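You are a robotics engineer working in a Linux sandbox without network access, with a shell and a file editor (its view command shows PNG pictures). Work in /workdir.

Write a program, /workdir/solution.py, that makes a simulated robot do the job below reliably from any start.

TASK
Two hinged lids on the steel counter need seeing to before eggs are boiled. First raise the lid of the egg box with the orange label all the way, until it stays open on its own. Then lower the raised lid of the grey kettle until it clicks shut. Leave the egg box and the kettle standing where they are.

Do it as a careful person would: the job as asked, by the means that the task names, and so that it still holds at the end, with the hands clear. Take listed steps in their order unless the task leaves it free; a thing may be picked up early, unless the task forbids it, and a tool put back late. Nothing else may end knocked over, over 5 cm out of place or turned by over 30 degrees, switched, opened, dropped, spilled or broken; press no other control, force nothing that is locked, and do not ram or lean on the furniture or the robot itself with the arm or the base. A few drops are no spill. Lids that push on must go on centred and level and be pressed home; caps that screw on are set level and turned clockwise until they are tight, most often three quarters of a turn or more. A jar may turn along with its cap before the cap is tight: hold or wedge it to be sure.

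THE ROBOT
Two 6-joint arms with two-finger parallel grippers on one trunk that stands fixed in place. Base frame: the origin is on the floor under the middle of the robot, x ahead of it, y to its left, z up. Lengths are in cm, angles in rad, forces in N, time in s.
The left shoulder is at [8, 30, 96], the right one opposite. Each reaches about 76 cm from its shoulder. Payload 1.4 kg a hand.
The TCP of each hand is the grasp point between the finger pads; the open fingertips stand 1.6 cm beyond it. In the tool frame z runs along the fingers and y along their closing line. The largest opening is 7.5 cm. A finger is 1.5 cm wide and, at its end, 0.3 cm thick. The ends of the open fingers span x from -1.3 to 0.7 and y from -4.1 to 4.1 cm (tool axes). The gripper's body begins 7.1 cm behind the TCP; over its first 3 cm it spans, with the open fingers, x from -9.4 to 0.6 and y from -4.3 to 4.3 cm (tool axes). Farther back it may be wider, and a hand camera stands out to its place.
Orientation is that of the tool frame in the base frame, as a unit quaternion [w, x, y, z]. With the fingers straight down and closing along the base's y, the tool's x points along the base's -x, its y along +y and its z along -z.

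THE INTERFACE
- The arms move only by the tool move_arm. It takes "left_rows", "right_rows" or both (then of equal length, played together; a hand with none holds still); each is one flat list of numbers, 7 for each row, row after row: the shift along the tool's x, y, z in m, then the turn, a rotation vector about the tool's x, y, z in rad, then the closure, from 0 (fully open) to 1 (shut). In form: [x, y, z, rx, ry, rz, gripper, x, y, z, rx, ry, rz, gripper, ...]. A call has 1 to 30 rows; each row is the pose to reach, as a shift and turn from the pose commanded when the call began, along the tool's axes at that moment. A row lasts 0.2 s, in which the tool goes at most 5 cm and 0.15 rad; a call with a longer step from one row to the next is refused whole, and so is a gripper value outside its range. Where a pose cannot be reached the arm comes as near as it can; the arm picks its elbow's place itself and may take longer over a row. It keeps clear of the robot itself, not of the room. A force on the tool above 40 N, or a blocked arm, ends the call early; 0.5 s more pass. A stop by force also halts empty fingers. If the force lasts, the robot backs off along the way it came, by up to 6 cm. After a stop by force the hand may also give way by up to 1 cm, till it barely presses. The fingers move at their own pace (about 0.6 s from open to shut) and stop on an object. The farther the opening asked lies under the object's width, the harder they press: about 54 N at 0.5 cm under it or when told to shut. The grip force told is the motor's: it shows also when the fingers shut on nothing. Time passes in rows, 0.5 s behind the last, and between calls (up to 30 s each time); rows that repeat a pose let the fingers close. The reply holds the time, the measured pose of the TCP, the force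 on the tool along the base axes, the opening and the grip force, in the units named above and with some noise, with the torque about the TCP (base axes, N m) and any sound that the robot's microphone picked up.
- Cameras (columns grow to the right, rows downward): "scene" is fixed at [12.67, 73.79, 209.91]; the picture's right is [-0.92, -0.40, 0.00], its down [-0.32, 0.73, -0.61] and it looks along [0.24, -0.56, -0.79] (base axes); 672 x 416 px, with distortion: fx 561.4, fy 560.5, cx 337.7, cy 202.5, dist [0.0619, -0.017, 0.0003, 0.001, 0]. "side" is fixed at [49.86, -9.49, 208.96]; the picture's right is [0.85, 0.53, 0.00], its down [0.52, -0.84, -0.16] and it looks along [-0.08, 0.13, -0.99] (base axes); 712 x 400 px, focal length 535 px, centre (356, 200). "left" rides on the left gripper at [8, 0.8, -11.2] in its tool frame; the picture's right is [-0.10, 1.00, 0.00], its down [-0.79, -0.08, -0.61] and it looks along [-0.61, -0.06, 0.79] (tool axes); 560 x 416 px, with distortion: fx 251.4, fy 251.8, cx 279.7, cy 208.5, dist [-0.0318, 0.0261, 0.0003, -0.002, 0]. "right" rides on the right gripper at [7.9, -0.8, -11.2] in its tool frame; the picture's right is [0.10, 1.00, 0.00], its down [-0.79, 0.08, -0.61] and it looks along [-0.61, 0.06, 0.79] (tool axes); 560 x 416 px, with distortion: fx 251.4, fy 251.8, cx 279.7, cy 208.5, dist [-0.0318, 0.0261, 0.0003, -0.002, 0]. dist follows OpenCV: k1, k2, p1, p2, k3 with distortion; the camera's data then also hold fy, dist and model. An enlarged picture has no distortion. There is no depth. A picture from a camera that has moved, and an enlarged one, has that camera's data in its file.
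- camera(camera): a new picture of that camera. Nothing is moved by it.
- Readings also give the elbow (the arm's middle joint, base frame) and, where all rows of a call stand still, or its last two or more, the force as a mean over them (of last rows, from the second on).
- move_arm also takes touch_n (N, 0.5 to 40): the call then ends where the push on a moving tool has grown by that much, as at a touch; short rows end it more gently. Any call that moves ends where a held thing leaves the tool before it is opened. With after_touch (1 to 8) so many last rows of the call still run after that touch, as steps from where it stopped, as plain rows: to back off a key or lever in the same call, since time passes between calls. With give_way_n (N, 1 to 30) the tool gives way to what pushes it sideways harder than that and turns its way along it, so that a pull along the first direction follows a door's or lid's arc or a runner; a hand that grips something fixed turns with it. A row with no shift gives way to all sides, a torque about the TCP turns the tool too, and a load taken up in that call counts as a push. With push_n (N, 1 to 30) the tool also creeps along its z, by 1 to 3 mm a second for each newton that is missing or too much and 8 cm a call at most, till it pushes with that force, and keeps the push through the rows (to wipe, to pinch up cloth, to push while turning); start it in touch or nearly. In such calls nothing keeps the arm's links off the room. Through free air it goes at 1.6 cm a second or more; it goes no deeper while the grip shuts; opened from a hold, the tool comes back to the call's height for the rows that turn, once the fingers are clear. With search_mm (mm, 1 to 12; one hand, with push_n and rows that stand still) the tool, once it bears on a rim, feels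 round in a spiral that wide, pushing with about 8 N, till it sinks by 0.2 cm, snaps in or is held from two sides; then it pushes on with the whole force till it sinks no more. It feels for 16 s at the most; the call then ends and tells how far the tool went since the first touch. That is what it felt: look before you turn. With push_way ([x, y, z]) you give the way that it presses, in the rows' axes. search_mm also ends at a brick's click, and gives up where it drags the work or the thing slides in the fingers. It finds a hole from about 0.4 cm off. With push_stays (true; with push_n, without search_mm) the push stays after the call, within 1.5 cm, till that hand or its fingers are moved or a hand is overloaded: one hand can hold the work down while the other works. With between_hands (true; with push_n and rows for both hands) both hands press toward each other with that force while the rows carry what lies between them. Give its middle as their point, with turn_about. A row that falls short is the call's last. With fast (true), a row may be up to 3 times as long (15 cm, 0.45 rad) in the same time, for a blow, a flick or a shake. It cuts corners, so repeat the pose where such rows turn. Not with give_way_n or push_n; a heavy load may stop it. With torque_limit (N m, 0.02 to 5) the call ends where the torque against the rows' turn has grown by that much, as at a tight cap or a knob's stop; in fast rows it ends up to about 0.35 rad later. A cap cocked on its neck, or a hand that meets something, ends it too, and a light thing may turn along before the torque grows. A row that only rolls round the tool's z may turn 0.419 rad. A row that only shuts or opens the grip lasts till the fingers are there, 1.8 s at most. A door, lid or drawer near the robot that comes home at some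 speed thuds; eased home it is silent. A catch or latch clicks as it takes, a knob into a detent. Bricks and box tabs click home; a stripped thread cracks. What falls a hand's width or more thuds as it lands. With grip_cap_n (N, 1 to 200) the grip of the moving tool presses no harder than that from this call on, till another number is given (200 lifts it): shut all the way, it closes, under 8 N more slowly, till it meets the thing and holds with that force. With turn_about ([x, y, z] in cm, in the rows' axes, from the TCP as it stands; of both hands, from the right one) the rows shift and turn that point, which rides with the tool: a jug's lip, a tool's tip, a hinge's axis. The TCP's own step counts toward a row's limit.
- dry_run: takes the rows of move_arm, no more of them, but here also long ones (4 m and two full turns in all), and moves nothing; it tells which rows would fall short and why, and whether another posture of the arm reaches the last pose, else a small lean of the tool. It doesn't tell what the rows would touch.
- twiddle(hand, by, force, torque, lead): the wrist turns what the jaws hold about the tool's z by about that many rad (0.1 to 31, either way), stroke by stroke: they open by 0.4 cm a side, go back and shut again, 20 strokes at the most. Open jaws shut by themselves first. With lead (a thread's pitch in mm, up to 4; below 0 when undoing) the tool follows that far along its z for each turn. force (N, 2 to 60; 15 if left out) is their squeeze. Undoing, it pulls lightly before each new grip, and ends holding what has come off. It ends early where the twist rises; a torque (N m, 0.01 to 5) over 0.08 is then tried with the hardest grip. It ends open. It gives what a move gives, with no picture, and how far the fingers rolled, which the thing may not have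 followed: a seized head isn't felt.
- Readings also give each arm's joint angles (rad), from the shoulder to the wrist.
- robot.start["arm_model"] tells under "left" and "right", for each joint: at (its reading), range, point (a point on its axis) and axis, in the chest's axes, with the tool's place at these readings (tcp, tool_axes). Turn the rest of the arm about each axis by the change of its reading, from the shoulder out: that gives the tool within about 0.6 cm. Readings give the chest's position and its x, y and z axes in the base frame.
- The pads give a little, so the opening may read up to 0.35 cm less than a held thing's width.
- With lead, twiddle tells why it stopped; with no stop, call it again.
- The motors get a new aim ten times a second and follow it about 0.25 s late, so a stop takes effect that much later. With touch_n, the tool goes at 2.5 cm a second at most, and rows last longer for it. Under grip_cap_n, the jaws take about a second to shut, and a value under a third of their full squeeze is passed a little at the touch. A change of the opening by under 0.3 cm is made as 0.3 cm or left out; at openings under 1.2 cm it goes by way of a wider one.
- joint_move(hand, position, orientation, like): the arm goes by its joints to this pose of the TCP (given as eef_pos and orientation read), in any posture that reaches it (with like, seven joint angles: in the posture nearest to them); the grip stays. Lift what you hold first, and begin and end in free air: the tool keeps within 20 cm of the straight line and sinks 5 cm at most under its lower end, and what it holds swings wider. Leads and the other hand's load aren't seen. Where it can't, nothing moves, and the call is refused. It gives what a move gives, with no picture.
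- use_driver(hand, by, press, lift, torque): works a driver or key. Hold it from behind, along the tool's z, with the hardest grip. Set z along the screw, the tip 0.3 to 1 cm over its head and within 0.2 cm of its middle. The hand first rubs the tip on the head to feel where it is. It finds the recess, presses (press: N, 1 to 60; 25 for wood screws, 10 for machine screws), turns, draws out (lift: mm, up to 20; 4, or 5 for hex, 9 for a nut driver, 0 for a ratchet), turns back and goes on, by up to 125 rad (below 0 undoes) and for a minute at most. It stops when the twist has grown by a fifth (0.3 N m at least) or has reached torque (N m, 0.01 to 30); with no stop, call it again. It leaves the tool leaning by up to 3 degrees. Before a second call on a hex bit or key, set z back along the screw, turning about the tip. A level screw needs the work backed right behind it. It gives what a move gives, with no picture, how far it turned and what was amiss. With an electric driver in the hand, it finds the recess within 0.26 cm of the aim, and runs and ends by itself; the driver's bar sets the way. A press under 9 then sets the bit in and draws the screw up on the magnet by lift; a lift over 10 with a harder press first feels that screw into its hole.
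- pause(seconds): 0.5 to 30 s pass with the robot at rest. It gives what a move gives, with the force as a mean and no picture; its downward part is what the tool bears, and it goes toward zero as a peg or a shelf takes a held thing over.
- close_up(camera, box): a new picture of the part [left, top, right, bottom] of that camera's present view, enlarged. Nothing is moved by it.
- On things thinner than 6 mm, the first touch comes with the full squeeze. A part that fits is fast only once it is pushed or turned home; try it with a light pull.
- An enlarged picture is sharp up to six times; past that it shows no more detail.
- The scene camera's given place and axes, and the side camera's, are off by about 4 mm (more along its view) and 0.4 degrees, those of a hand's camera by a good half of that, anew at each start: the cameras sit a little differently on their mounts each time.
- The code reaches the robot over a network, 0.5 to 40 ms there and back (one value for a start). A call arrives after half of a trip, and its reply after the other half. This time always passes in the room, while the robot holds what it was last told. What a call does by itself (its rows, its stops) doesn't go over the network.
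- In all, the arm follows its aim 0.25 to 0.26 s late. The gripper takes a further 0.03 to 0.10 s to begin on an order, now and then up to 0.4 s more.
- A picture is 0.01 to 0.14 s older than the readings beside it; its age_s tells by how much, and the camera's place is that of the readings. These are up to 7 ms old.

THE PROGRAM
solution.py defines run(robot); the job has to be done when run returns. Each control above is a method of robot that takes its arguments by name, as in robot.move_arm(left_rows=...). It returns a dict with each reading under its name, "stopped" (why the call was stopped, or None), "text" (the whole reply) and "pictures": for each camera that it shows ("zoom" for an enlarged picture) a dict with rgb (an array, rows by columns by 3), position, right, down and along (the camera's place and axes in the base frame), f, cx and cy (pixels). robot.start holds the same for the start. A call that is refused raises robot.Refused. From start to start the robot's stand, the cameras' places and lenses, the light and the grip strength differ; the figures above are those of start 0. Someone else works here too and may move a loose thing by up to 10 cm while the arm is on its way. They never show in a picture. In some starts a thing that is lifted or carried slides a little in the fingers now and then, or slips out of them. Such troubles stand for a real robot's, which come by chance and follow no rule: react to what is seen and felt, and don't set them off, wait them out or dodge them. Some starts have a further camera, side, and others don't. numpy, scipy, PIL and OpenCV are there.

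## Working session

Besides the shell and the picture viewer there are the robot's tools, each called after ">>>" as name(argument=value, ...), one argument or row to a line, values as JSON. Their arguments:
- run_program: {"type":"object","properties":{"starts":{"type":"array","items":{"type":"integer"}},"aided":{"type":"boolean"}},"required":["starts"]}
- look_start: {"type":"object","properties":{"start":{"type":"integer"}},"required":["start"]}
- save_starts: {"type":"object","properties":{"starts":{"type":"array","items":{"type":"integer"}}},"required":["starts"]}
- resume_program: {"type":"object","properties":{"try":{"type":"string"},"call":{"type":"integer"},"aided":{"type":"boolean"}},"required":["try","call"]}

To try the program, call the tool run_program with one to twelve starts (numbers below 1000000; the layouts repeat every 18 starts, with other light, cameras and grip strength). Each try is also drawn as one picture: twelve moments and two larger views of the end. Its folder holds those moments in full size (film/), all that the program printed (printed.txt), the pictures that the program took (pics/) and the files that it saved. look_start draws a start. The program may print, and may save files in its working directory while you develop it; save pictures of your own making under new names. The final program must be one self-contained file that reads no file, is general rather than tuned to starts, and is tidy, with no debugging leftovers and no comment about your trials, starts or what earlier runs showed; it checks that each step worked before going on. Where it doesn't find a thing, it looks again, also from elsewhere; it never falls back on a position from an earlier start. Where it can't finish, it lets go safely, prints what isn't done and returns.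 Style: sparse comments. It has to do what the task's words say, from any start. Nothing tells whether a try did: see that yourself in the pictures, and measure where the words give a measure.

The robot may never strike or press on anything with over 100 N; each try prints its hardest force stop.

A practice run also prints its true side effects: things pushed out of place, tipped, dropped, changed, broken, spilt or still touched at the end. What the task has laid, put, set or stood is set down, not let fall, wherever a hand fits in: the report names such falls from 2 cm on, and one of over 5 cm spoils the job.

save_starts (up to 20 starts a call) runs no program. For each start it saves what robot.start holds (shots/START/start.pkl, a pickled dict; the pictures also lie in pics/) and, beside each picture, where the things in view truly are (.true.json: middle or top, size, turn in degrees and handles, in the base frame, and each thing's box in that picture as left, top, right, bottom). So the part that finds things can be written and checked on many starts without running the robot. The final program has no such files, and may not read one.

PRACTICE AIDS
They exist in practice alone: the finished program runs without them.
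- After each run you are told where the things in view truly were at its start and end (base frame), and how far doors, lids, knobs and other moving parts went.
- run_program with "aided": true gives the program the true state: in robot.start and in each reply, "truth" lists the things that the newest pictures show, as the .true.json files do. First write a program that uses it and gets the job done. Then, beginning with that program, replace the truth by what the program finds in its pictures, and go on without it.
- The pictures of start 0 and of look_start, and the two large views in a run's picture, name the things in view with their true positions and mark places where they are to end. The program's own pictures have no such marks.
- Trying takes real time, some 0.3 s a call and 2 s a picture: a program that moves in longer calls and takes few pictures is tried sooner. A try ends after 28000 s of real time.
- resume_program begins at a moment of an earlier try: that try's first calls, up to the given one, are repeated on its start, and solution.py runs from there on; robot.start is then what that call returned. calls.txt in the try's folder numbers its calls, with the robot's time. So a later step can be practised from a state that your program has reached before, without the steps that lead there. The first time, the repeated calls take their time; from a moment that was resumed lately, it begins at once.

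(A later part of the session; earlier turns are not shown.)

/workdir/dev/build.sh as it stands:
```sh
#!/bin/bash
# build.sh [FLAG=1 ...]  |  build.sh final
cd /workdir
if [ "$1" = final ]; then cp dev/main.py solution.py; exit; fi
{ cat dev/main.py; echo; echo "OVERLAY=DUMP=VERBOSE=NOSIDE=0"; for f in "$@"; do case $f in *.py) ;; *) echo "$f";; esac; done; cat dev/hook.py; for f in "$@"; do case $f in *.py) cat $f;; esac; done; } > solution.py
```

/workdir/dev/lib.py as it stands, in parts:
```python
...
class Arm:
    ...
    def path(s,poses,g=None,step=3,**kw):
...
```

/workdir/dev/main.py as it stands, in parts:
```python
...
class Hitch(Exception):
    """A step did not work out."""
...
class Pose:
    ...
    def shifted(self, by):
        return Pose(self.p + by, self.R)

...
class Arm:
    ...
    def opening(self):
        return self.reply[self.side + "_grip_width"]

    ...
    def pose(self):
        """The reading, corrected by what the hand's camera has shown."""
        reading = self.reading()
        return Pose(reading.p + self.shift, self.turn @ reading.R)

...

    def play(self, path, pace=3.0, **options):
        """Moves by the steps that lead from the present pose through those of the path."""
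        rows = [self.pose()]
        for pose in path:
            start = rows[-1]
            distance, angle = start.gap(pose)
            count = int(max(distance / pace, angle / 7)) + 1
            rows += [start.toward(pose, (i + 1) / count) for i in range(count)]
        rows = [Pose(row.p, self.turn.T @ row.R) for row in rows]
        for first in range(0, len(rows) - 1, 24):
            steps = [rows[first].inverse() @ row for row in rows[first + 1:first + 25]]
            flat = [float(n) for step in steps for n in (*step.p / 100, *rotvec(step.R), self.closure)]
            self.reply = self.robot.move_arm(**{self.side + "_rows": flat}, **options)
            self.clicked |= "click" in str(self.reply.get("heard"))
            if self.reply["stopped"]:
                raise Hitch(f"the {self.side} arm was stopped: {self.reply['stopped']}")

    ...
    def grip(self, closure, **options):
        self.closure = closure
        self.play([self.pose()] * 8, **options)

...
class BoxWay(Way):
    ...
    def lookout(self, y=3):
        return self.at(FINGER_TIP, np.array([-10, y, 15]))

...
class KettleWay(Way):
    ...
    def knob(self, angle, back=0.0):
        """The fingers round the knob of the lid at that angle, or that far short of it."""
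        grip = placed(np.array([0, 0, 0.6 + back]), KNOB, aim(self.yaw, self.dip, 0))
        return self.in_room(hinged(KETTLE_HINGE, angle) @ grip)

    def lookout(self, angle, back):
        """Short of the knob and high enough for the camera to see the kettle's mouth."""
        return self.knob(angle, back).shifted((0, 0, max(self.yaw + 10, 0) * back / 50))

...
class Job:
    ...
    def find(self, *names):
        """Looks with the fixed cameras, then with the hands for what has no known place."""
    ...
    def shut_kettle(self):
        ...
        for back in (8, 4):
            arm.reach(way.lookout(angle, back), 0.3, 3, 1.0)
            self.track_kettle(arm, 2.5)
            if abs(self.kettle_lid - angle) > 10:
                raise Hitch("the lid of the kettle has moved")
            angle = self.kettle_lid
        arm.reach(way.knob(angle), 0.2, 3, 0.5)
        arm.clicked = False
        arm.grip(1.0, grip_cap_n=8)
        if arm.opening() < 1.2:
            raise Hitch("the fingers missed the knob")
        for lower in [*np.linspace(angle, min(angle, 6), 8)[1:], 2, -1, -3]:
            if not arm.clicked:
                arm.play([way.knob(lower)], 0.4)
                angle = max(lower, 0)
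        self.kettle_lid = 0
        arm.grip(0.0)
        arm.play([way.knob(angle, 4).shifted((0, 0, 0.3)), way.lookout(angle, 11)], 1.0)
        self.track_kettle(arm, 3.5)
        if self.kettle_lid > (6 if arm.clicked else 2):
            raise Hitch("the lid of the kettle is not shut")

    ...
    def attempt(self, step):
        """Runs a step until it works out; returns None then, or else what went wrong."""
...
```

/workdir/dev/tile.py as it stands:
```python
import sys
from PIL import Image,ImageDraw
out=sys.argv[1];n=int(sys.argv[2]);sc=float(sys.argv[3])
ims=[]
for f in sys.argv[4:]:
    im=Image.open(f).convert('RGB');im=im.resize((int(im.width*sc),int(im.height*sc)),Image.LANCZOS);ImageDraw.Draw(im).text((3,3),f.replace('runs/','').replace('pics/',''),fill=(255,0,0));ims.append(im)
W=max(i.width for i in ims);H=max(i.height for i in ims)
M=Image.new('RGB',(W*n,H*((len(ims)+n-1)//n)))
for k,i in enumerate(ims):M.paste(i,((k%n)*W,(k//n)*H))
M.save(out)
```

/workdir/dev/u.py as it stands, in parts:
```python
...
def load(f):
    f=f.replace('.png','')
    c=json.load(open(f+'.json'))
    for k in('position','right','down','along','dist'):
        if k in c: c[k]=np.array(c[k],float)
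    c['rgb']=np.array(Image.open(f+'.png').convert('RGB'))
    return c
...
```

```bash
cd /workdir && for s in 2 3 6; do echo == $s; sed -n '/KettleWay/,$p' runs/017_start$s/log.txt | sed 's/| egg box[^|]*//' | cut -c1-200; done
```

```text
== 2
way KettleWay left 1 -10 12 cost 0.6
      play t83.8 err [-0.36  0.19  0.11] [0.24 0.06 0.3 ] w 7.5 F [-2.9, 6.5, -4.7] None []  | kettle [55.0, 8.9, 100.8] y-90.0 t0 lid 81.8
    fit_kettle 0.60 sup 157 [56.13 10.68 89.35] [-3.94  1.44  4.22]
    fit_kettle 0.70 sup 260 [55.48 10.91 90.21] [-5.   -0.39  1.54]
  reg True ncc 0.00 lid 145.0 d [-0.29 -1.26  0.03] E [ 4.99  0.43 -0.65] tip [-13.78 -10.93  30.47]  | kettle [55.0, 8.9, 100.8] y-90.0 t0 lid 81.8
  kettle_lid 82
      play t86.2 err [ 0.45 -0.55 -0.49] [ 1.17  0.49 -0.21] w 7.5 F [2.0, -5.1, 4.1] None []  | kettle [55.0, 8.9, 100.8] y-90.0 t0 lid 81.8
      play t87.8 err [-0.39  0.41  0.76] [-1.83 -1.01  0.18] w 7.5 F [-0.2, -0.3, 2.5] None []  | kettle [55.0, 8.9, 100.8] y-90.0 t0 lid 81.8
      play t88.7 err [-0.06  0.05  0.  ] [ 0.    0.25 -0.38] w 7.5 F [-1.3, 0.4, 1.1] None []  | kettle [55.0, 8.9, 100.8] y-90.0 t0 lid 81.8
    fit_kettle 0.62 sup 171 [57.14 10.99 88.25] [-0.25  1.02 -3.47]
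    fit_kettle 0.65 sup 243 [55.05 11.4  90.4 ] [-0.03  0.01  1.23]
  reg True ncc 0.00 lid 145.0 d [-0.32 -0.43  0.62] E [ 5.03  0.41 -0.97] tip [-8.44 -7.99 30.08]  | kettle [55.0, 8.9, 100.8] y-90.0 t0 lid 81.8
  kettle_lid 82
      play t91.7 err [-0.04 -0.01 -0.28] [0.27 0.46 0.08] w 7.5 F [-4.2, 4.0, -3.2] None []  | kettle [55.0, 8.9, 100.8] y-90.0 t0 lid 81.8
    fit_kettle 0.63 sup 192 [56.57 11.81 89.3 ] [ 0.52 -0.06 -2.83]
    fit_kettle 0.64 sup 261 [54.57 12.04 91.17] [-0.08 -0.03  2.08]
  reg True ncc 0.00 lid 145.0 d [ 0.03 -0.23  0.45] E [ 5.11  0.38 -2.16] tip [-4.12 -8.04 28.09]  | kettle [55.0, 8.9, 100.8] y-90.0 t0 lid 81.8
  kettle_lid 82
      play t95.7 err [ 0.04 -0.01  0.24] [-0.23 -0.42 -0.17] w 7.5 F [-7.0, 5.2, -3.6] None []  | kettle [55.0, 8.9, 100.8] y-90.0 t0 lid 81.8
      play t96.4 err [ 0.16 -0.15  0.02] [0.08 0.1  0.01] w 7.5 F [-1.3, 0.6, -1.1] None []  | kettle [55.0, 8.9, 100.8] y-90.0 t0 lid 81.8
      play t97.1 err [ 0.13 -0.09 -0.18] [ 0.23  0.26 -0.05] w 7.5 F [3.6, -6.0, 3.3] None []  | kettle [55.0, 8.9, 100.8] y-90.0 t0 lid 81.8
      play t102.8 err [0.15 0.   0.04] [-0.13 -1.05  0.02] w 2.35 F [2.1, -0.7, 1.7] None []  | kettle [55.0, 8.9, 100.8] y-90.0 t0 lid 81.9
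      play t104.5 err [ 0.34 -0.2  -0.15] [-0.36 -0.41  0.03] w 2.35 F [0.1, 1.9, -2.0] None []  | kettle [55.0, 8.8, 100.8] y-90.0 t0 lid 70.5
      play t106.0 err [ 0.15 -0.3  -0.07] [-0.37  0.38 -0.65] w 2.35 F [7.5, -4.8, 2.9] None []  | kettle [54.7, 8.7, 100.8] y-92.0 t0 lid 59.2
      play t107.6 err [ 0.03 -0.23 -0.12] [ 0.18  0.38 -0.34] w 2.35 F [8.8, -7.2, 5.1] None []  | kettle [54.5, 8.7, 100.8] y-92.0 t0 lid 47.9
      play t109.1 err [-0.11 -0.01 -0.26] [ 0.1   0.56 -0.1 ] w 2.32 F [7.1, -4.5, 2.7] None []  | kettle [54.2, 8.8, 100.8] y-92.0 t0 lid 35.8
      play t110.4 err [-0.16 -0.04 -0.26] [ 0.47  0.68 -0.01] w 2.32 F [6.3, -5.7, 2.8] None []  | kettle [54.0, 8.9, 100.8] y-92.0 t0 lid 25.0
      play t111.8 err [-0.21  0.01 -0.29] [0.21 0.59 0.04] w 2.32 F [9.1, -6.2, 2.2] None []  | kettle [53.9, 9.0, 100.8] y-91.0 t0 lid 13.9
      play t113.2 err [-0.14 -0.06 -0.25] [ 0.35  0.45 -0.16] w 2.32 F [6.9, -4.7, 1.0] None []  | kettle [53.8, 9.0, 100.8] y-91.0 t0 lid 3.2
      play t114.1 err [-0.12 -0.09 -0.15] [ 0.71  0.65 -0.6 ] w 2.32 F [4.3, -3.9, 2.2] click []  | kettle [53.8, 9.1, 100.8] y-92.0 t0 lid -0.0
      play t116.7 err [0.04 0.74 0.64] [-0.42 -1.04  1.44] w 7.48 F [1.3, -1.4, 0.4] None []  | kettle [53.8, 9.1, 100.8] y-92.0 t0 lid -0.0
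      play t119.4 err [0.16 0.27 0.79] [-0.74 -2.05  0.34] w 7.48 F [3.6, -0.1, -0.1] None []  | kettle [53.8, 9.1, 100.8] y-92.0 t0 lid -0.0
    fit_kettle 0.75 sup 202 [53.53 11.91 90.56] [-0.45  2.41 -1.14]
    fit_kettle 0.37 sup 35 [52.22 12.06 90.75] [-0.25  6.51 -0.56]
  reg True ncc 0.00 lid 145.0 d [ 0.37 -0.52  0.49] E [ 5.62 -1.92 -0.02] tip [-10.67   3.08  25.72]  | kettle [53.8, 9.1, 100.8] y-92.0 t0 lid -0.0
  kettle_lid 0
      play t125.1 err [-0.37  0.   -0.03] [-0.04  0.61  0.41] w 7.48 F [1.9, -2.8, 1.3] None []  | kettle [53.8, 9.1, 100.8] y-92.0 t0 lid -0.0
== 3
way KettleWay left 1 -10 12 cost 0.3
      play t84.3 err [-0.37  0.07 -0.26] [0.44 0.16 0.16] w 7.5 F [-4.3, 4.8, -5.1] None []  | kettle [55.0, 18.9, 100.8] y-90.0 t0 lid 81.8
    fit_kettle 0.63 sup 159 [54.3  22.9  89.53] [-2.12  2.38  6.  ]
    fit_kettle 0.71 sup 256 [55.42 23.5  89.52] [0.3  3.52 0.38]
  reg True ncc 0.00 lid 145.0 d [-2.61 -1.09  0.61] E [-0.29 -3.52 -0.05] tip [-16.08 -10.87  30.67]  | kettle [55.0, 18.9, 100.8] y-90.0 t0 lid 81.8
  kettle_lid 82
      play t86.6 err [ 0.09 -0.09  0.31] [-0.58 -0.5  -0.3 ] w 7.5 F [-2.9, 3.8, -4.1] None []  | kettle [55.0, 18.9, 100.8] y-90.0 t0 lid 81.8
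      play t88.3 err [-0.12  0.04 -0.24] [0.57 0.53 0.33] w 7.5 F [-5.1, 5.3, -5.1] None []  | kettle [55.0, 18.9, 100.8] y-90.0 t0 lid 81.8
    fit_kettle 0.69 sup 213 [54.35 21.13 89.4 ] [-0.92  2.44  3.32]
    fit_kettle 0.72 sup 305 [54.62 21.51 90.26] [-0.13 -0.21 -0.35]
  reg True ncc 0.00 lid 145.0 d [-2.29 -0.53  1.36] E [-0.14 -3.31  0.63] tip [-8.08 -8.34 29.84]  | kettle [55.0, 18.9, 100.8] y-90.0 t0 lid 81.8
  kettle_lid 82
      play t91.1 err [ 0.1  -0.    0.18] [-0.3   0.16 -0.11] w 7.5 F [-1.7, 0.1, 0.0] None []  | kettle [55.0, 18.9, 100.8] y-90.0 t0 lid 81.8
    fit_kettle 0.63 sup 191 [54.45 21.58 90.2 ] [-0.83  1.9   2.85]
    fit_kettle 0.63 sup 262 [53.99 22.47 91.39] [0.36 0.15 2.01]
  reg True ncc 0.00 lid 145.0 d [-1.86 -0.47  1.01] E [-0.55 -3.46 -1.04] tip [-3.92 -8.17 28.38]  | kettle [55.0, 18.9, 100.8] y-90.0 t0 lid 81.8
  kettle_lid 82
      play t94.6 err [-0.02 -0.03 -0.11] [ 0.26  0.09 -0.12] w 7.5 F [-5.0, 2.6, -1.8] None []  | kettle [55.0, 18.9, 100.8] y-90.0 t0 lid 81.8
      play t100.3 err [ 0.12  0.   -0.17] [-0.14  0.35  0.11] w 2.34 F [-2.4, 1.2, -0.2] None []  | kettle [55.0, 18.8, 100.8] y-90.0 t0 lid 81.7
      play t101.7 err [ 0.16 -0.22 -0.32] [0.85 0.03 0.36] w 2.34 F [-1.3, -1.5, -1.5] None []  | kettle [55.0, 18.8, 100.8] y-90.0 t0 lid 71.8
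      play t103.2 err [ 0.1  -0.08 -0.42] [-0.26  0.66 -0.12] w 2.34 F [3.8, -3.3, 0.1] None []  | kettle [55.1, 18.8, 100.8] y-90.0 t0 lid 59.9
      play t104.5 err [ 0.05 -0.21 -0.44] [ 0.    0.76 -0.75] w 2.34 F [6.2, -4.3, 2.8] None []  | kettle [55.1, 18.8, 100.8] y-90.0 t0 lid 49.5
      play t105.9 err [ 0.02 -0.26 -0.51] [-0.14  0.73 -0.87] w 2.34 F [1.0, -0.6, -0.4] None []  | kettle [55.1, 18.8, 100.8] y-90.0 t0 lid 38.6
      play t107.2 err [-0.02 -0.35 -0.5 ] [-0.11  1.01 -0.49] w 2.34 F [6.7, -3.5, 1.4] None []  | kettle [55.1, 18.8, 100.8] y-90.0 t0 lid 27.8
      play t108.5 err [-0.12 -0.31 -0.42] [ 0.28  0.88 -0.73] w 2.34 F [7.2, -3.9, 2.6] None []  | kettle [55.0, 18.9, 100.8] y-90.0 t0 lid 17.7
      play t109.8 err [-0.19 -0.12 -0.32] [ 0.    0.91 -0.38] w 2.34 F [4.2, -2.4, 0.1] None []  | kettle [54.9, 19.2, 100.8] y-89.0 t0 lid 7.6
      play t110.7 err [-0.15 -0.06 -0.24] [-0.35  0.48 -0.16] w 2.34 F [2.7, -3.1, 0.9] None []  | kettle [54.9, 19.3, 100.8] y-89.0 t0 lid 4.1
      play t111.5 err [0.02 0.34 0.01] [ 0.17 -0.1   0.18] w 2.34 F [5.3, -1.9, -0.6] None []  | kettle [55.1, 19.9, 100.8] y-89.0 t0 lid 2.8
      play t112.3 err [0.06 0.24 0.36] [ 0.43 -0.65  0.57] w 2.34 F [3.6, -1.8, 0.4] None []  | kettle [55.1, 19.9, 100.8] y-89.0 t0 lid 3.3
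      play t114.6 err [0.37 0.78 1.81] [-0.77 -3.5   1.83] w 7.45 F [1.4, -0.2, -0.6] click []  | kettle [55.1, 19.9, 100.8] y-89.0 t0 lid -0.0
      play t117.5 err [0.29 0.03 1.17] [-0.64 -2.84  0.73] w 7.45 F [2.6, -0.8, 2.3] None []  | kettle [55.1, 19.9, 100.8] y-89.0 t0 lid -0.0
    fit_kettle 0.66 sup 163 [55.   21.93 90.2 ] [-1.14 -0.59 -0.75]
    fit_kettle 0.49 sup 101 [54.28 21.95 90.26] [-1.39  0.83  0.28]
  reg True ncc 0.00 lid 145.0 d [-1.92 -0.89  1.99] E [ 0.62 -2.87  0.  ] tip [-10.93   2.88  26.71]  | kettle [55.1, 19.9, 100.8] y-89.0 t0 lid -0.0
  kettle_lid 0
      play t122.1 err [-0.32  0.25  0.01] [ 0.35  0.43 -0.25] w 7.45 F [1.3, -1.9, 1.6] None []  | kettle [55.1, 19.9, 100.8] y-89.0 t0 lid -0.0
== 6
way KettleWay left 1 -10 12 cost 0.3
      play t85.4 err [-0.25  0.1  -0.13] [-0.09  0.29 -0.14] w 7.5 F [-2.1, 2.9, -3.7] None []  | kettle [55.0, 18.9, 100.8] y-90.0 t0 lid 81.8
    fit_kettle 0.63 sup 161 [54.43 22.74 90.27] [-0.05  3.85  4.73]
    fit_kettle 0.71 sup 262 [54.86 23.08 90.73] [-0.07  1.45  0.67]
  reg True ncc 0.00 lid 145.0 d [-0.98 -1.29 -0.1 ] E [ 0.08 -1.45  0.06] tip [-14.35 -11.03  30.09]  | kettle [55.0, 18.9, 100.8] y-90.0 t0 lid 81.8
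  kettle_lid 82
      play t88.8 err [-0.05  0.06 -0.09] [ 0.19 -0.01  0.36] w 7.5 F [-3.9, 1.7, -2.9] None []  | kettle [55.0, 18.9, 100.8] y-90.0 t0 lid 81.8
    fit_kettle 0.69 sup 212 [54.5  20.68 89.63] [-0.94  2.62  4.53]
    fit_kettle 0.69 sup 277 [54.63 21.11 90.57] [-0.11 -0.18  1.32]
  reg True ncc 0.00 lid 145.0 d [-0.96 -0.52  0.34] E [ 0.18 -1.28 -0.54] tip [-8.3  -8.13 29.68]  | kettle [55.0, 18.9, 100.8] y-90.0 t0 lid 81.8
  kettle_lid 82
      play t91.9 err [-0.06  0.01  0.1 ] [ 0.19  0.16 -0.12] w 7.5 F [-3.9, 1.8, -1.7] None []  | kettle [55.0, 18.9, 100.8] y-90.0 t0 lid 81.8
    fit_kettle 0.64 sup 195 [54.29 21.29 90.08] [-0.71  2.16  3.18]
    fit_kettle 0.64 sup 262 [53.8  22.18 91.29] [0.58 0.49 2.12]
  reg True ncc 0.00 lid 145.0 d [-0.58 -0.48  0.1 ] E [-0.42 -1.78 -1.92] tip [-4.11 -8.17 28.41]  | kettle [55.0, 18.9, 100.8] y-90.0 t0 lid 81.8
  kettle_lid 82
      play t95.4 err [ 0.08 -0.11  0.05] [-0.27 -0.23 -0.02] w 7.5 F [-5.6, 3.1, -2.3] None []  | kettle [55.0, 18.9, 100.8] y-90.0 t0 lid 81.8
      play t101.0 err [ 0.17 -0.04 -0.31] [ 0.5   0.74 -0.08] w 2.34 F [0.8, 0.4, -0.3] None []  | kettle [55.0, 18.8, 100.8] y-90.0 t0 lid 81.8
      play t102.5 err [ 0.33 -0.25 -0.27] [ 0.78 -0.05 -0.05] w 2.33 F [1.9, -1.6, 0.9] None []  | kettle [55.0, 18.8, 100.8] y-90.0 t0 lid 71.7
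      play t104.1 err [ 0.27 -0.26 -0.31] [-0.65  0.05 -0.4 ] w 2.33 F [1.6, 0.3, -0.1] None []  | kettle [55.0, 18.8, 100.8] y-90.0 t0 lid 59.3
      play t105.7 err [ 0.2  -0.24 -0.33] [-0.09  0.37 -0.71] w 2.34 F [8.9, -4.6, 3.5] None []  | kettle [54.8, 18.7, 100.8] y-91.0 t0 lid 48.9
      play t107.3 err [-0.21 -0.09 -0.27] [-0.13  0.75 -0.39] w 2.33 F [9.1, -5.4, 3.3] None []  | kettle [54.3, 18.9, 100.8] y-91.0 t0 lid 38.2
      play t108.6 err [-0.21 -0.16 -0.26] [ 0.41  0.86 -0.07] w 2.33 F [10.0, -5.1, 3.5] None []  | kettle [54.2, 18.9, 100.8] y-90.0 t0 lid 28.1
      play t110.2 err [-0.14 -0.08 -0.36] [-0.33  0.45 -0.36] w 2.33 F [-0.1, -2.9, 0.3] None []  | kettle [54.2, 19.0, 100.8] y-90.0 t0 lid 16.6
      play t111.5 err [-0.11 -0.07 -0.22] [ 0.04  0.88 -0.36] w 2.33 F [5.0, -2.9, 1.0] None []  | kettle [54.2, 19.0, 100.8] y-90.0 t0 lid 6.5
      play t112.4 err [-0.1  -0.06 -0.19] [ 0.16  0.29 -0.12] w 2.33 F [4.5, -2.6, 0.9] None []  | kettle [54.2, 19.1, 100.8] y-90.0 t0 lid 2.9
      play t113.2 err [-0.09 -0.09 -0.15] [ 0.37  0.34 -0.2 ] w 2.33 F [3.5, -3.0, 0.6] click []  | kettle [54.2, 19.1, 100.8] y-90.0 t0 lid 0.2
      play t115.7 err [0.27 1.04 1.69] [-0.6  -3.21  2.33] w 7.5 F [1.3, 0.5, -0.8] None []  | kettle [54.2, 19.1, 100.8] y-90.0 t0 lid -0.0
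      play t118.6 err [0.17 0.04 1.04] [-0.75 -2.44  0.53] w 7.5 F [2.5, -1.1, 1.6] None []  | kettle [54.2, 19.1, 100.8] y-90.0 t0 lid -0.0
    fit_kettle 0.68 sup 162 [53.44 21.25 90.43] [-1.24  4.04  0.85]
    fit_kettle 0.43 sup 70 [54.48 21.84 90.79] [-0.19 -0.74  0.34]
  reg True ncc 0.00 lid 145.0 d [-1.19 -0.43 -0.01] E [ 0.91 -5.79 -2.08] tip [-11.62   3.36  25.49]  | kettle [54.2, 19.1, 100.8] y-90.0 t0 lid -0.0
  kettle_lid 0
      play t123.5 err [-0.44  0.22 -0.12] [ 0.26  0.98 -0.14] w 7.5 F [-2.2, -0.9, -1.8] None []  | kettle [54.2, 19.1, 100.8] y-90.0 t0 lid -0.0
```

```bash
cd /workdir && ls runs/017_start2/ov*; python3 dev/tile.py /tmp/a.png 4 0.42 runs/017_start{2,3,6}/ov0{3,5,7,8}_k.jpg
```

```text
runs/017_start2/ov01_b.jpg
runs/017_start2/ov02_k.jpg
runs/017_start2/ov03_k.jpg
runs/017_start2/ov04_k.jpg
runs/017_start2/ov05_k.jpg
runs/017_start2/ov06_k.jpg
runs/017_start2/ov07_k.jpg
runs/017_start2/ov08_k.jpg
runs/017_start2/ov09_k.jpg
```

View /tmp/a.png

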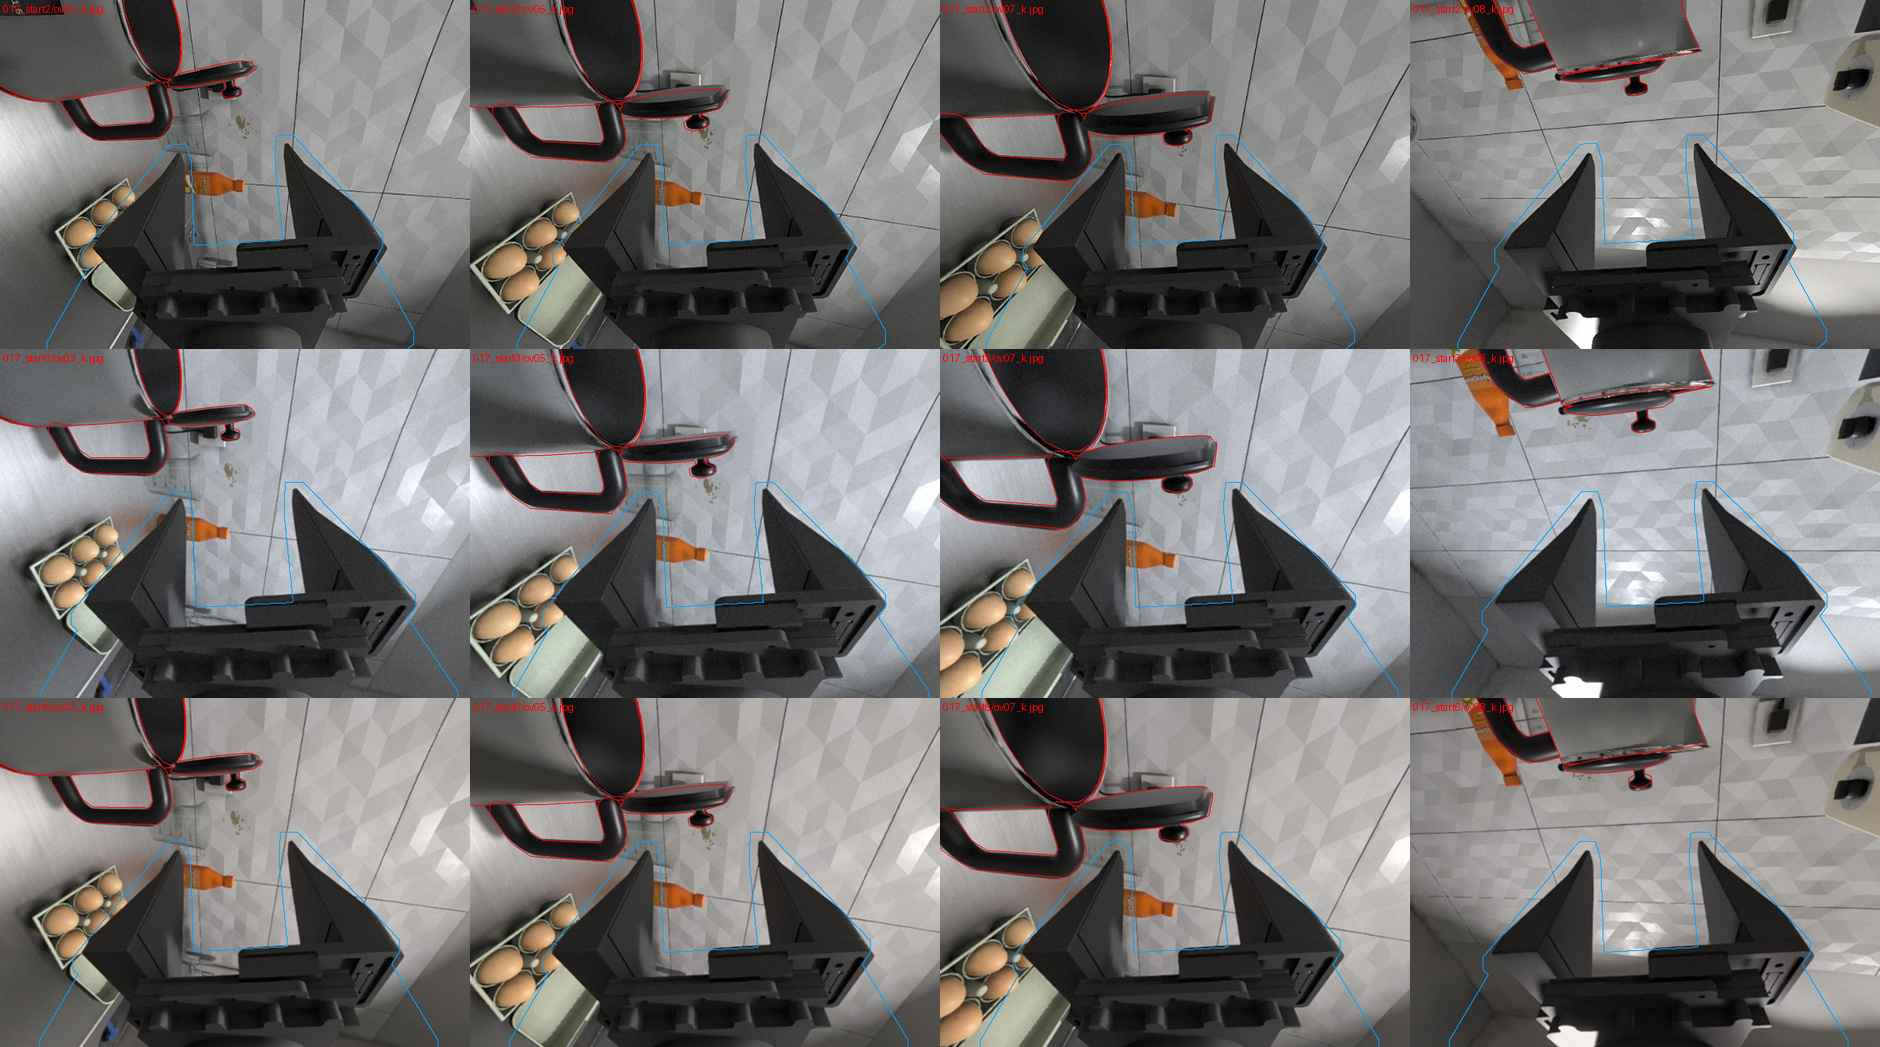

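```bash
cd /workdir && python3 - <<'E'
s=open('dev/main.py').read()
def rep(a,b):
    global s
    assert s.count(a)==1,(a,s.count(a))
    s=s.replace(a,b)
rep('''    def play(self, path, pace=3.0, **options):
        """Moves by the steps that lead from the present pose through those of the path."""
        rows = [self.pose()]
''','''    def play(self, path, pace=3.0, origin=None, **options):
        """Moves by the steps that lead from the origin, or the present pose, through the path."""
        rows = [origin or self.pose()]
''')
rep('''        arm.grip(1.0, grip_cap_n=8)
        if arm.opening() < 1.2:
            raise Hitch("the fingers missed the knob")
        for lower in [*np.linspace(angle, min(angle, 6), 8)[1:], 2, -1, -3]:
            if not arm.clicked:
                arm.play([way.knob(lower)], 0.4)
                angle = max(lower, 0)
        self.kettle_lid = 0
        arm.grip(0.0)
        arm.play([way.knob(angle, 4).shifted((0, 0, 0.3)), way.lookout(angle, 11)], 1.0)
''','''        arm.grip(1.0, grip_cap_n=4)
        if arm.opening() < 1.2:
            raise Hitch("the fingers missed the knob")
        # Steps along the arc itself, not from the measured pose, keep force from building up.
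        for lower in (min(angle, 10), 2, -2, -6, -10):
            if not arm.clicked:
                arc = np.linspace(angle, lower, int((angle - lower) / 3) + 2)
                arm.play([way.knob(a) for a in arc[1:]], 0.5, way.knob(angle))
                angle = lower
        self.kettle_lid = 0
        arm.grip(0.0)
        arm.play([way.knob(0, 4).shifted((0, 0, 0.3)), way.lookout(0, 11)], 1.0)
''')
open('dev/main.py','w').write(s)
E
cat > dev/x3.py <<'E'
def run(robot):
    job=Job(robot);job.find("egg box")
    print(job.attempt(job.shut_kettle))
E
dev/build.sh VERBOSE=1 dev/x3.py
```

```text
(no output)
```

>>> run_program(
  starts=[2,3,6,1],
  aided=true,
)

```text
start 2: the program ran to its end; ended at 48 s after 21 calls; force stops 0; side effects: eggs lid was not taken as far as it goes; picture: runs/018_start2/film.png
truly, at the start (base frame, cm): egg box lid middle [53.0, -17.0, 96.9], turned to -0.0 degrees (shut 0.0, open 150.0); kettle lid middle [55.1, 6.7, 116.6], turned to 81.8 degrees (shut 0.0, open 82.0); kettle switch middle [45.3, 6.5, 93.2], turned to 0.0 degrees (shut 0.0, open 14.0); kettle middle [55.0, 8.9, 100.8], turned -90.0 degrees; mixer bowl middle [59.0, 50.2, 101.2], turned -90.0 degrees; stand mixer beater middle [59.0, 52.0, 102.7], turned to 0.0 degrees (shut 0.0, open 180.0); egg box middle [53.0, -17.0, 92.7], turned -180.0 degrees
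truly, at the end (base frame, cm): egg box lid middle [53.0, -17.0, 96.9], turned to -0.0 degrees (shut 0.0, open 150.0); kettle lid middle [55.1, 11.6, 110.9], turned to -0.0 degrees (shut 0.0, open 82.0); kettle switch middle [45.4, 6.4, 93.2], turned to 0.0 degrees (shut 0.0, open 14.0); kettle middle [55.0, 8.8, 100.8], turned -90.0 degrees; mixer bowl middle [59.0, 50.2, 101.2], turned -90.0 degrees; stand mixer beater middle [59.0, 52.0, 102.7], turned to 0.0 degrees (shut 0.0, open 180.0); egg box middle [53.0, -17.0, 92.7], turned -180.0 degrees
truly, parts that move: egg box lid turns from 0 (shut) to 150 (open) degrees: -0 at the start, -0 to -0 on the way, -0 at the end; kettle lid turns from 0 (shut) to 82 (open) degrees: 81.8 at the start, -0 to 81.8 on the way, -0 at the end; kettle switch turns from 0 (shut) to 14 (open) degrees: 0 at the start, 0 to 0 on the way, 0 at the end; stand mixer beater turns from 0 (shut) to 180 (open) degrees: 0 at the start, 0 to 0 on the way, 0 at the end; top sink unit drawer slides from 0 (shut) to 475 (open) mm: 0 at the start, 0 to 0 on the way, 0 at the end; stand mixer speed dial turns from 0 (shut) to 120 (open) degrees: 0 at the start, 0 to 0 on the way, 0 at the end; stand mixer head turns from 0 (shut) to 50 (open) degrees: -0 at the start, -0 to -0 on the way, -0 at the end
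None

start 3: the program ran to its end; ended at 45 s after 21 calls; force stops 0; side effects: eggs lid was not taken as far as it goes; picture: runs/018_start3/film.png
truly, at the start (base frame, cm): egg box lid middle [53.0, -7.0, 96.9], turned to -0.0 degrees (shut 0.0, open 150.0); kettle lid middle [55.1, 16.7, 116.6], turned to 81.8 degrees (shut 0.0, open 82.0); kettle switch middle [45.3, 16.5, 93.2], turned to 0.0 degrees (shut 0.0, open 14.0); kettle middle [55.0, 18.9, 100.8], turned -90.0 degrees; top sink unit drawer middle [57.5, 8.0, 78.7], slid to 0.0 (shut 0.0, open 47.5); mixer bowl middle [59.0, 60.2, 101.2], turned -90.0 degrees; egg box middle [53.0, -7.0, 92.7], turned -180.0 degrees
truly, at the end (base frame, cm): egg box lid middle [53.0, -7.0, 96.9], turned to -0.0 degrees (shut 0.0, open 150.0); kettle lid middle [55.1, 21.6, 110.9], turned to -0.0 degrees (shut 0.0, open 82.0); kettle switch middle [45.4, 16.4, 93.2], turned to 0.0 degrees (shut 0.0, open 14.0); kettle middle [55.1, 18.8, 100.8], turned -90.0 degrees
truly, parts that move: egg box lid turns from 0 (shut) to 150 (open) degrees: -0 at the start, -0 to -0 on the way, -0 at the end; kettle lid turns from 0 (shut) to 82 (open) degrees: 81.8 at the start, -0 to 81.8 on the way, -0 at the end; kettle switch turns from 0 (shut) to 14 (open) degrees: 0 at the start, 0 to 0 on the way, 0 at the end; top sink unit drawer slides from 0 (shut) to 475 (open) mm: 0 at the start, 0 to 0 on the way, 0 at the end; stand mixer speed dial turns from 0 (shut) to 120 (open) degrees: 0 at the start, 0 to 0 on the way, 0 at the end; stand mixer head turns from 0 (shut) to 50 (open) degrees: -0 at the start, -0 to -0 on the way, -0 at the end
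None

start 6: the program ran to its end; ended at 45 s after 19 calls; force stops 0; side effects: eggs lid was not taken as far as it goes; picture: runs/018_start6/film.png
truly, at the start (base frame, cm): egg box lid middle [53.0, -7.0, 96.9], turned to -0.0 degrees (shut 0.0, open 150.0); kettle lid middle [55.1, 16.7, 116.6], turned to 81.8 degrees (shut 0.0, open 82.0); kettle switch middle [45.3, 16.5, 93.2], turned to 0.0 degrees (shut 0.0, open 14.0); kettle middle [55.0, 18.9, 100.8], turned -90.0 degrees; top sink unit drawer middle [57.5, 8.0, 78.7], slid to 0.0 (shut 0.0, open 47.5); mixer bowl middle [59.0, 60.2, 101.2], turned -90.0 degrees; stand mixer beater middle [59.0, 62.0, 102.7], turned to 0.0 degrees (shut 0.0, open 180.0); egg box middle [53.0, -7.0, 92.7], turned -180.0 degrees
truly, at the end (base frame, cm): egg box lid middle [53.0, -7.0, 96.9], turned to -0.0 degrees (shut 0.0, open 150.0); kettle lid middle [55.1, 21.6, 110.9], turned to -0.0 degrees (shut 0.0, open 82.0); kettle switch middle [45.4, 16.3, 93.2], turned to 0.0 degrees (shut 0.0, open 14.0); kettle middle [55.0, 18.8, 100.8], turned -90.0 degrees
truly, parts that move: egg box lid turns from 0 (shut) to 150 (open) degrees: -0 at the start, -0 to -0 on the way, -0 at the end; kettle lid turns from 0 (shut) to 82 (open) degrees: 81.8 at the start, -0 to 81.9 on the way, -0 at the end; kettle switch turns from 0 (shut) to 14 (open) degrees: 0 at the start, 0 to 0 on the way, 0 at the end; top sink unit drawer slides from 0 (shut) to 475 (open) mm: 0 at the start, 0 to 0 on the way, 0 at the end; stand mixer beater turns from 0 (shut) to 180 (open) degrees: 0 at the start, 0 to 0 on the way, 0 at the end; stand mixer speed dial turns from 0 (shut) to 120 (open) degrees: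 0 at the start, 0 to 0 on the way, 0 at the end; stand mixer head turns from 0 (shut) to 50 (open) degrees: -0 at the start, -0 to -0 on the way, -0 at the end
None

start 1: the program ran to its end; ended at 48 s after 20 calls; force stops 0; side effects: eggs lid was not taken as far as it goes; picture: runs/018_start1/film.png
truly, at the start (base frame, cm): egg box lid middle [58.0, -17.0, 96.9], turned to -0.0 degrees (shut 0.0, open 150.0); kettle lid middle [60.1, 6.7, 116.6], turned to 81.8 degrees (shut 0.0, open 82.0); egg box middle [58.0, -17.0, 92.7], turned -180.0 degrees; kettle switch middle [50.3, 6.5, 93.2], turned to 0.0 degrees (shut 0.0, open 14.0); kettle middle [60.0, 8.9, 100.8], turned -90.0 degrees; mixer bowl middle [64.0, 50.2, 101.2], turned -90.0 degrees; stand mixer beater middle [64.0, 52.0, 102.7], turned to 0.0 degrees (shut 0.0, open 180.0); top sink unit drawer middle [62.5, -2.0, 78.7], slid to 0.0 (shut 0.0, open 47.5); sponge middle [75.0, -35.0, 92.6]
truly, at the end (base frame, cm): egg box lid middle [58.0, -17.0, 96.9], turned to -0.0 degrees (shut 0.0, open 150.0); kettle lid middle [60.8, 11.6, 110.9], turned to -0.0 degrees (shut 0.0, open 82.0); egg box middle [58.0, -17.0, 92.7], turned -180.0 degrees; kettle switch middle [50.9, 6.6, 93.2], turned to 0.0 degrees (shut 0.0, open 14.0); kettle middle [60.6, 8.8, 100.8], turned -91.0 degrees; top sink unit drawer middle [62.5, -2.0, 78.7], slid to 0.0 (shut 0.0, open 47.5); mixer bowl middle [64.0, 50.2, 101.2], turned -90.0 degrees; stand mixer beater middle [64.0, 52.0, 102.7], turned to 0.0 degrees (shut 0.0, open 180.0); sponge middle [75.0, -35.0, 92.6]
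truly, parts that move: egg box lid turns from 0 (shut) to 150 (open) degrees: -0 at the start, -0 to -0 on the way, -0 at the end; kettle lid turns from 0 (shut) to 82 (open) degrees: 81.8 at the start, -0 to 81.8 on the way, -0 at the end; kettle switch turns from 0 (shut) to 14 (open) degrees: 0 at the start, 0 to 0 on the way, 0 at the end; stand mixer beater turns from 0 (shut) to 180 (open) degrees: 0 at the start, 0 to 0 on the way, 0 at the end; top sink unit drawer slides from 0 (shut) to 475 (open) mm: 0 at the start, 0 to 0 on the way, 0 at the end; stand mixer speed dial turns from 0 (shut) to 120 (open) degrees: 0 at the start, 0 to 0 on the way, 0 at the end; stand mixer head turns from 0 (shut) to 50 (open) degrees: -0 at the start, -0 to -0 on the way, -0 at the end
None
```

```bash
cd /workdir && for s in 2 3 6 1; do echo == $s; sed -n '/KettleWay/,$p' runs/018_start$s/log.txt | sed 's/| egg box[^|]*//' | grep -v fit_kettle | tail -14| cut -c1-200; done
```

```text
== 2
  kettle_lid 82
      play t19.9 err [-0.06  0.09 -0.42] [0.44 0.62 0.02] w 7.5 F [-3.0, 2.6, -1.0] None []  | kettle [55.0, 8.9, 100.8] y-90.0 t0 lid 81.8
      play t20.7 err [ 0.06 -0.05  0.03] [-0.18 -0.13 -0.15] w 7.5 F [-1.6, 2.8, -1.2] None []  | kettle [55.0, 8.9, 100.8] y-90.0 t0 lid 81.8
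  reg True ncc 0.00 lid 0.0 d [ 0.11 -0.28  0.4 ] E [ 5.12  0.17 -2.53] tip [-4.01 -8.08 28.24]  | kettle [55.0, 8.9, 100.8] y-90.0 t0 lid 81.8
  kettle_lid 82
      play t24.2 err [-0.   -0.03 -0.03] [-0.09 -0.12  0.11] w 7.5 F [-5.4, 4.5, -2.9] None []  | kettle [55.0, 8.9, 100.8] y-90.0 t0 lid 81.8
      play t29.8 err [ 0.1  -0.05 -0.05] [ 0.31  0.37 -0.04] w 2.35 F [-4.8, 1.8, 0.2] None []  | kettle [55.0, 8.8, 100.8] y-90.0 t0 lid 81.5
      play t35.9 err [ 0.67 -0.4  -0.15] [-0.18 -0.29 -0.01] w 2.35 F [8.5, -4.7, 3.1] None []  | kettle [55.0, 8.8, 100.8] y-90.0 t0 lid 8.5
      play t37.0 err [ 0.73 -0.45 -0.15] [-0.14 -0.42  0.09] w 2.35 F [6.2, -4.6, 1.3] click []  | kettle [55.0, 8.8, 100.8] y-90.0 t0 lid 0.3
      play t39.5 err [-0.29  0.14 -0.31] [ 0.48  0.86 -0.07] w 7.5 F [2.9, -2.1, 1.6] None []  | kettle [55.0, 8.8, 100.8] y-90.0 t0 lid -0.0
      play t42.5 err [0.12 0.17 0.58] [-0.1  -0.66 -0.28] w 7.5 F [3.6, -1.1, 1.9] None []  | kettle [55.0, 8.8, 100.8] y-90.0 t0 lid -0.0
  reg True ncc 0.00 lid 0.0 d [-0.56  0.    0.64] E [ 5.35 -1.17 -1.77] tip [-11.71   3.72  25.38]  | kettle [55.0, 8.8, 100.8] y-90.0 t0 lid -0.0
  kettle_lid 0
      play t48.1 err [-0.39 -0.06 -0.28] [0.19 0.13 0.41] w 7.5 F [0.5, -1.8, 0.0] None []  | kettle [55.0, 8.8, 100.8] y-90.0 t0 lid -0.0
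== 3
      play t17.7 err [-0.04  0.03  0.2 ] [0.09 0.05 0.31] w 7.5 F [-3.0, 1.1, 0.8] None []  | kettle [55.0, 18.9, 100.8] y-90.0 t0 lid 81.8
  reg True ncc 0.00 lid 0.0 d [-1.84 -0.63  1.01] E [-0.47 -3.32 -0.96] tip [-4.25 -8.17 28.4 ]  | kettle [55.0, 18.9, 100.8] y-90.0 t0 lid 81.8
  kettle_lid 82
      play t21.3 err [ 0.09 -0.22  0.13] [-0.22 -0.17 -0.21] w 7.5 F [0.0, -0.3, 0.3] None []  | kettle [55.0, 18.9, 100.8] y-90.0 t0 lid 81.8
      play t22.0 err [ 0.16 -0.02  0.07] [-0.28 -0.26 -0.15] w 7.5 F [0.6, -2.4, 1.9] None []  | kettle [55.0, 18.9, 100.8] y-90.0 t0 lid 81.8
      play t22.7 err [ 0.11 -0.   -0.19] [ 0.12  0.08 -0.15] w 7.5 F [1.9, -1.3, 1.9] None []  | kettle [55.0, 18.9, 100.8] y-90.0 t0 lid 81.8
      play t28.4 err [ 0.01 -0.04 -0.14] [0.33 0.17 0.1 ] w 2.36 F [0.6, -0.8, 0.9] None []  | kettle [55.0, 18.8, 100.8] y-90.0 t0 lid 81.7
      play t34.5 err [ 0.07 -0.57 -0.88] [ 0.49  1.67 -1.06] w 2.36 F [0.1, -1.7, -0.9] None []  | kettle [55.1, 18.8, 100.8] y-90.0 t0 lid 8.7
      play t35.6 err [ 0.07 -0.62 -0.93] [ 0.5   1.9  -1.01] w 2.36 F [3.7, -2.5, 1.9] click []  | kettle [55.1, 18.8, 100.8] y-90.0 t0 lid -0.0
      play t38.1 err [0.09 0.57 0.24] [-0.06 -0.61  0.9 ] w 7.49 F [3.8, -0.1, 1.6] None []  | kettle [55.1, 18.8, 100.8] y-90.0 t0 lid -0.0
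      play t41.0 err [0.2  0.09 0.81] [ 0.09 -2.09  0.11] w 7.49 F [2.8, -1.2, 2.2] None []  | kettle [55.1, 18.8, 100.8] y-90.0 t0 lid -0.0
  reg True ncc 0.00 lid 0.0 d [-2.3   0.38  0.95] E [-1.18 -8.81 -0.57] tip [-11.42   4.36  25.31]  | kettle [55.1, 18.8, 100.8] y-90.0 t0 lid -0.0
  kettle_lid 0
      play t45.4 err [-0.3  -0.19 -0.16] [-0.35  0.43  0.11] w 7.49 F [1.4, -2.6, 1.3] None []  | kettle [55.1, 18.8, 100.8] y-90.0 t0 lid -0.0
== 6
  kettle_lid 82
      play t17.0 err [ 0.01 -0.06  0.06] [-0.07 -0.09  0.16] w 7.5 F [-3.3, 2.5, -3.3] None []  | kettle [55.0, 18.9, 100.8] y-90.0 t0 lid 81.8
  reg True ncc 0.00 lid 0.0 d [-0.56 -0.39  0.24] E [-0.13 -1.12 -1.  ] tip [-4.   -8.21 28.49]  | kettle [55.0, 18.9, 100.8] y-90.0 t0 lid 81.8
  kettle_lid 82
      play t20.8 err [-0.08 -0.1   0.05] [-0.1   0.18  0.16] w 7.5 F [-4.1, 1.5, -3.1] None []  | kettle [55.0, 18.9, 100.8] y-90.0 t0 lid 81.8
      play t26.5 err [ 0.22 -0.03 -0.15] [ 0.17  0.22 -0.49] w 2.34 F [-0.3, -0.5, 0.2] None []  | kettle [55.0, 18.8, 100.8] y-90.0 t0 lid 81.9
      play t32.6 err [ 0.64 -0.32 -0.21] [ 0.28  0.18 -0.38] w 2.34 F [5.5, -1.7, 2.1] None []  | kettle [55.0, 18.8, 100.8] y-90.0 t0 lid 9.9
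      play t33.8 err [ 0.67 -0.34 -0.26] [ 0.1   0.35 -0.39] w 2.34 F [9.3, -2.3, 3.1] None []  | kettle [55.0, 18.8, 100.8] y-90.0 t0 lid 1.5
      play t34.8 err [ 0.7  -0.44  0.02] [ 0.61 -0.21 -0.39] w 2.34 F [4.9, -2.1, 2.4] click []  | kettle [55.0, 18.8, 100.8] y-90.0 t0 lid -0.0
      play t37.3 err [-0.12  0.21 -0.11] [-0.47  0.21  0.04] w 7.46 F [2.5, 0.0, 0.7] None []  | kettle [55.0, 18.8, 100.8] y-90.0 t0 lid -0.0
      play t40.2 err [-0.02 -0.01  0.55] [-0.79 -0.78  0.44] w 7.46 F [3.1, -1.4, 3.3] None []  | kettle [55.0, 18.8, 100.8] y-90.0 t0 lid -0.0
  reg True ncc 0.00 lid 0.0 d [-1.8  -0.16  0.23] E [ 0.18 -3.66 -1.58] tip [-12.42   3.51  25.1 ]  | kettle [55.0, 18.8, 100.8] y-90.0 t0 lid -0.0
  kettle_lid 0
      play t44.7 err [-0.31  0.24 -0.23] [ 0.51  0.52 -0.33] w 7.46 F [1.8, -2.0, 1.8] None []  | kettle [55.0, 18.8, 100.8] y-90.0 t0 lid -0.0
== 1
  reg True ncc 0.00 lid 0.0 d [-0.71  0.18 -0.23] E [ 1.8  -0.55  2.29] tip [-8.11 -7.95 29.02]  | kettle [60.0, 8.9, 100.8] y-90.0 t0 lid 81.8
  kettle_lid 82
      play t18.2 err [-0.18 -0.02 -0.05] [-0.2   0.4  -0.12] w 7.49 F [-5.7, 5.2, -4.3] None []  | kettle [60.0, 8.9, 100.8] y-90.0 t0 lid 81.8
  reg True ncc 0.00 lid 0.0 d [-0.38 -0.   -0.26] E [ 0.94 -0.03  3.12] tip [-4.36 -7.87 28.4 ]  | kettle [60.0, 8.9, 100.8] y-90.0 t0 lid 81.8
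  kettle_lid 82
      play t21.9 err [-0.1  -0.1  -0.02] [-0.24 -0.35  0.13] w 7.49 F [-5.7, 3.1, -2.8] None []  | kettle [60.0, 8.9, 100.8] y-90.0 t0 lid 81.8
      play t27.6 err [ 0.14 -0.01  0.06] [ 0.33 -0.   -0.26] w 2.34 F [-4.6, 3.6, 0.1] None []  | kettle [60.0, 8.8, 100.8] y-90.0 t0 lid 81.5
      play t33.7 err [ 0.44  0.05 -0.02] [ 0.43 -0.13  0.77] w 2.34 F [3.9, -2.0, 3.7] None []  | kettle [60.6, 8.8, 100.8] y-91.0 t0 lid 5.1
      play t34.8 err [ 0.44 -0.06  0.29] [ 1.21 -0.75  0.29] w 2.34 F [3.6, -2.6, 3.8] click []  | kettle [60.6, 8.8, 100.8] y-91.0 t0 lid -0.0
      play t37.3 err [-0.06 -0.15 -0.2 ] [-0.82  0.22 -0.44] w 7.49 F [0.5, -0.4, 0.7] None []  | kettle [60.6, 8.8, 100.8] y-91.0 t0 lid -0.0
      play t40.3 err [ 0.44  0.02 -0.01] [ 0.2  -0.39 -0.13] w 7.49 F [3.7, -0.8, 1.4] None []  | kettle [60.6, 8.8, 100.8] y-91.0 t0 lid -0.0
  reg True ncc 0.00 lid 0.0 d [-0.45  0.16 -0.53] E [0.43 1.98 4.  ] tip [-11.01   3.49  22.88]  | kettle [60.6, 8.8, 100.8] y-91.0 t0 lid -0.0
  kettle_lid 0
      play t48.1 err [-0.47 -0.12 -0.03] [-0.35  0.4   0.08] w 7.49 F [-3.1, -1.6, -2.1] None []  | kettle [60.6, 8.8, 100.8] y-91.0 t0 lid -0.0
```

```bash
cd /workdir && python3 - <<'E'
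import pickle,glob
for f in sorted(glob.glob('shots/*/start.pkl'),key=lambda f:int(f.split('/')[1])):
    s=pickle.load(open(f,'rb'));print(f.split('/')[1],'S' if 'side' in s['pictures'] else '-',[round(v) for v in s['pictures']['scene']['position']],end=' | ')
E
dev/build.sh VERBOSE=1 NOSIDE=1 OVERLAY=1
```

```text
0 S [13, 74, 210] | 1 S [4, -42, 182] | 2 S [16, 55, 179] | 3 S [11, 76, 207] | 4 S [10, -39, 187] | 5 S [-21, -63, 215] | 6 S [83, -35, 194] | 7 S [-19, 77, 188] | 8 S [8, 85, 196] | 9 S [18, 56, 179] | 10 S [7, 84, 197] | 11 S [13, 56, 177] | 12 S [38, 68, 172] | 13 S [-4, 67, 210] | 14 S [23, 68, 164] | 15 S [-15, 114, 217] | 16 S [68, 45, 187] | 17 S [-5, 46, 175] | 100 S [1, 95, 181] | 101 S [4, -71, 222] | 102 S [-4, 59, 159] | 103 S [-4, 84, 192] | 104 S [-9, 80, 194] | 105 S [-4, 52, 170] | 106 S [-4, 48, 175] | 107 S [-9, 54, 216] | 108 S [59, 55, 181] | 109 S [-1, 61, 160] | 110 S [6, 53, 176] | 111 S [1, 48, 179] | 112 S [17, 62, 173] | 113 S [32, 69, 165] | 114 S [4, 78, 203] | 115 S [9, 51, 179] | 116 S [39, 49, 189] | 117 S [-31, 70, 186] | 5003 S [17, 57, 177] | 77777 S [49, 45, 192] | 
```

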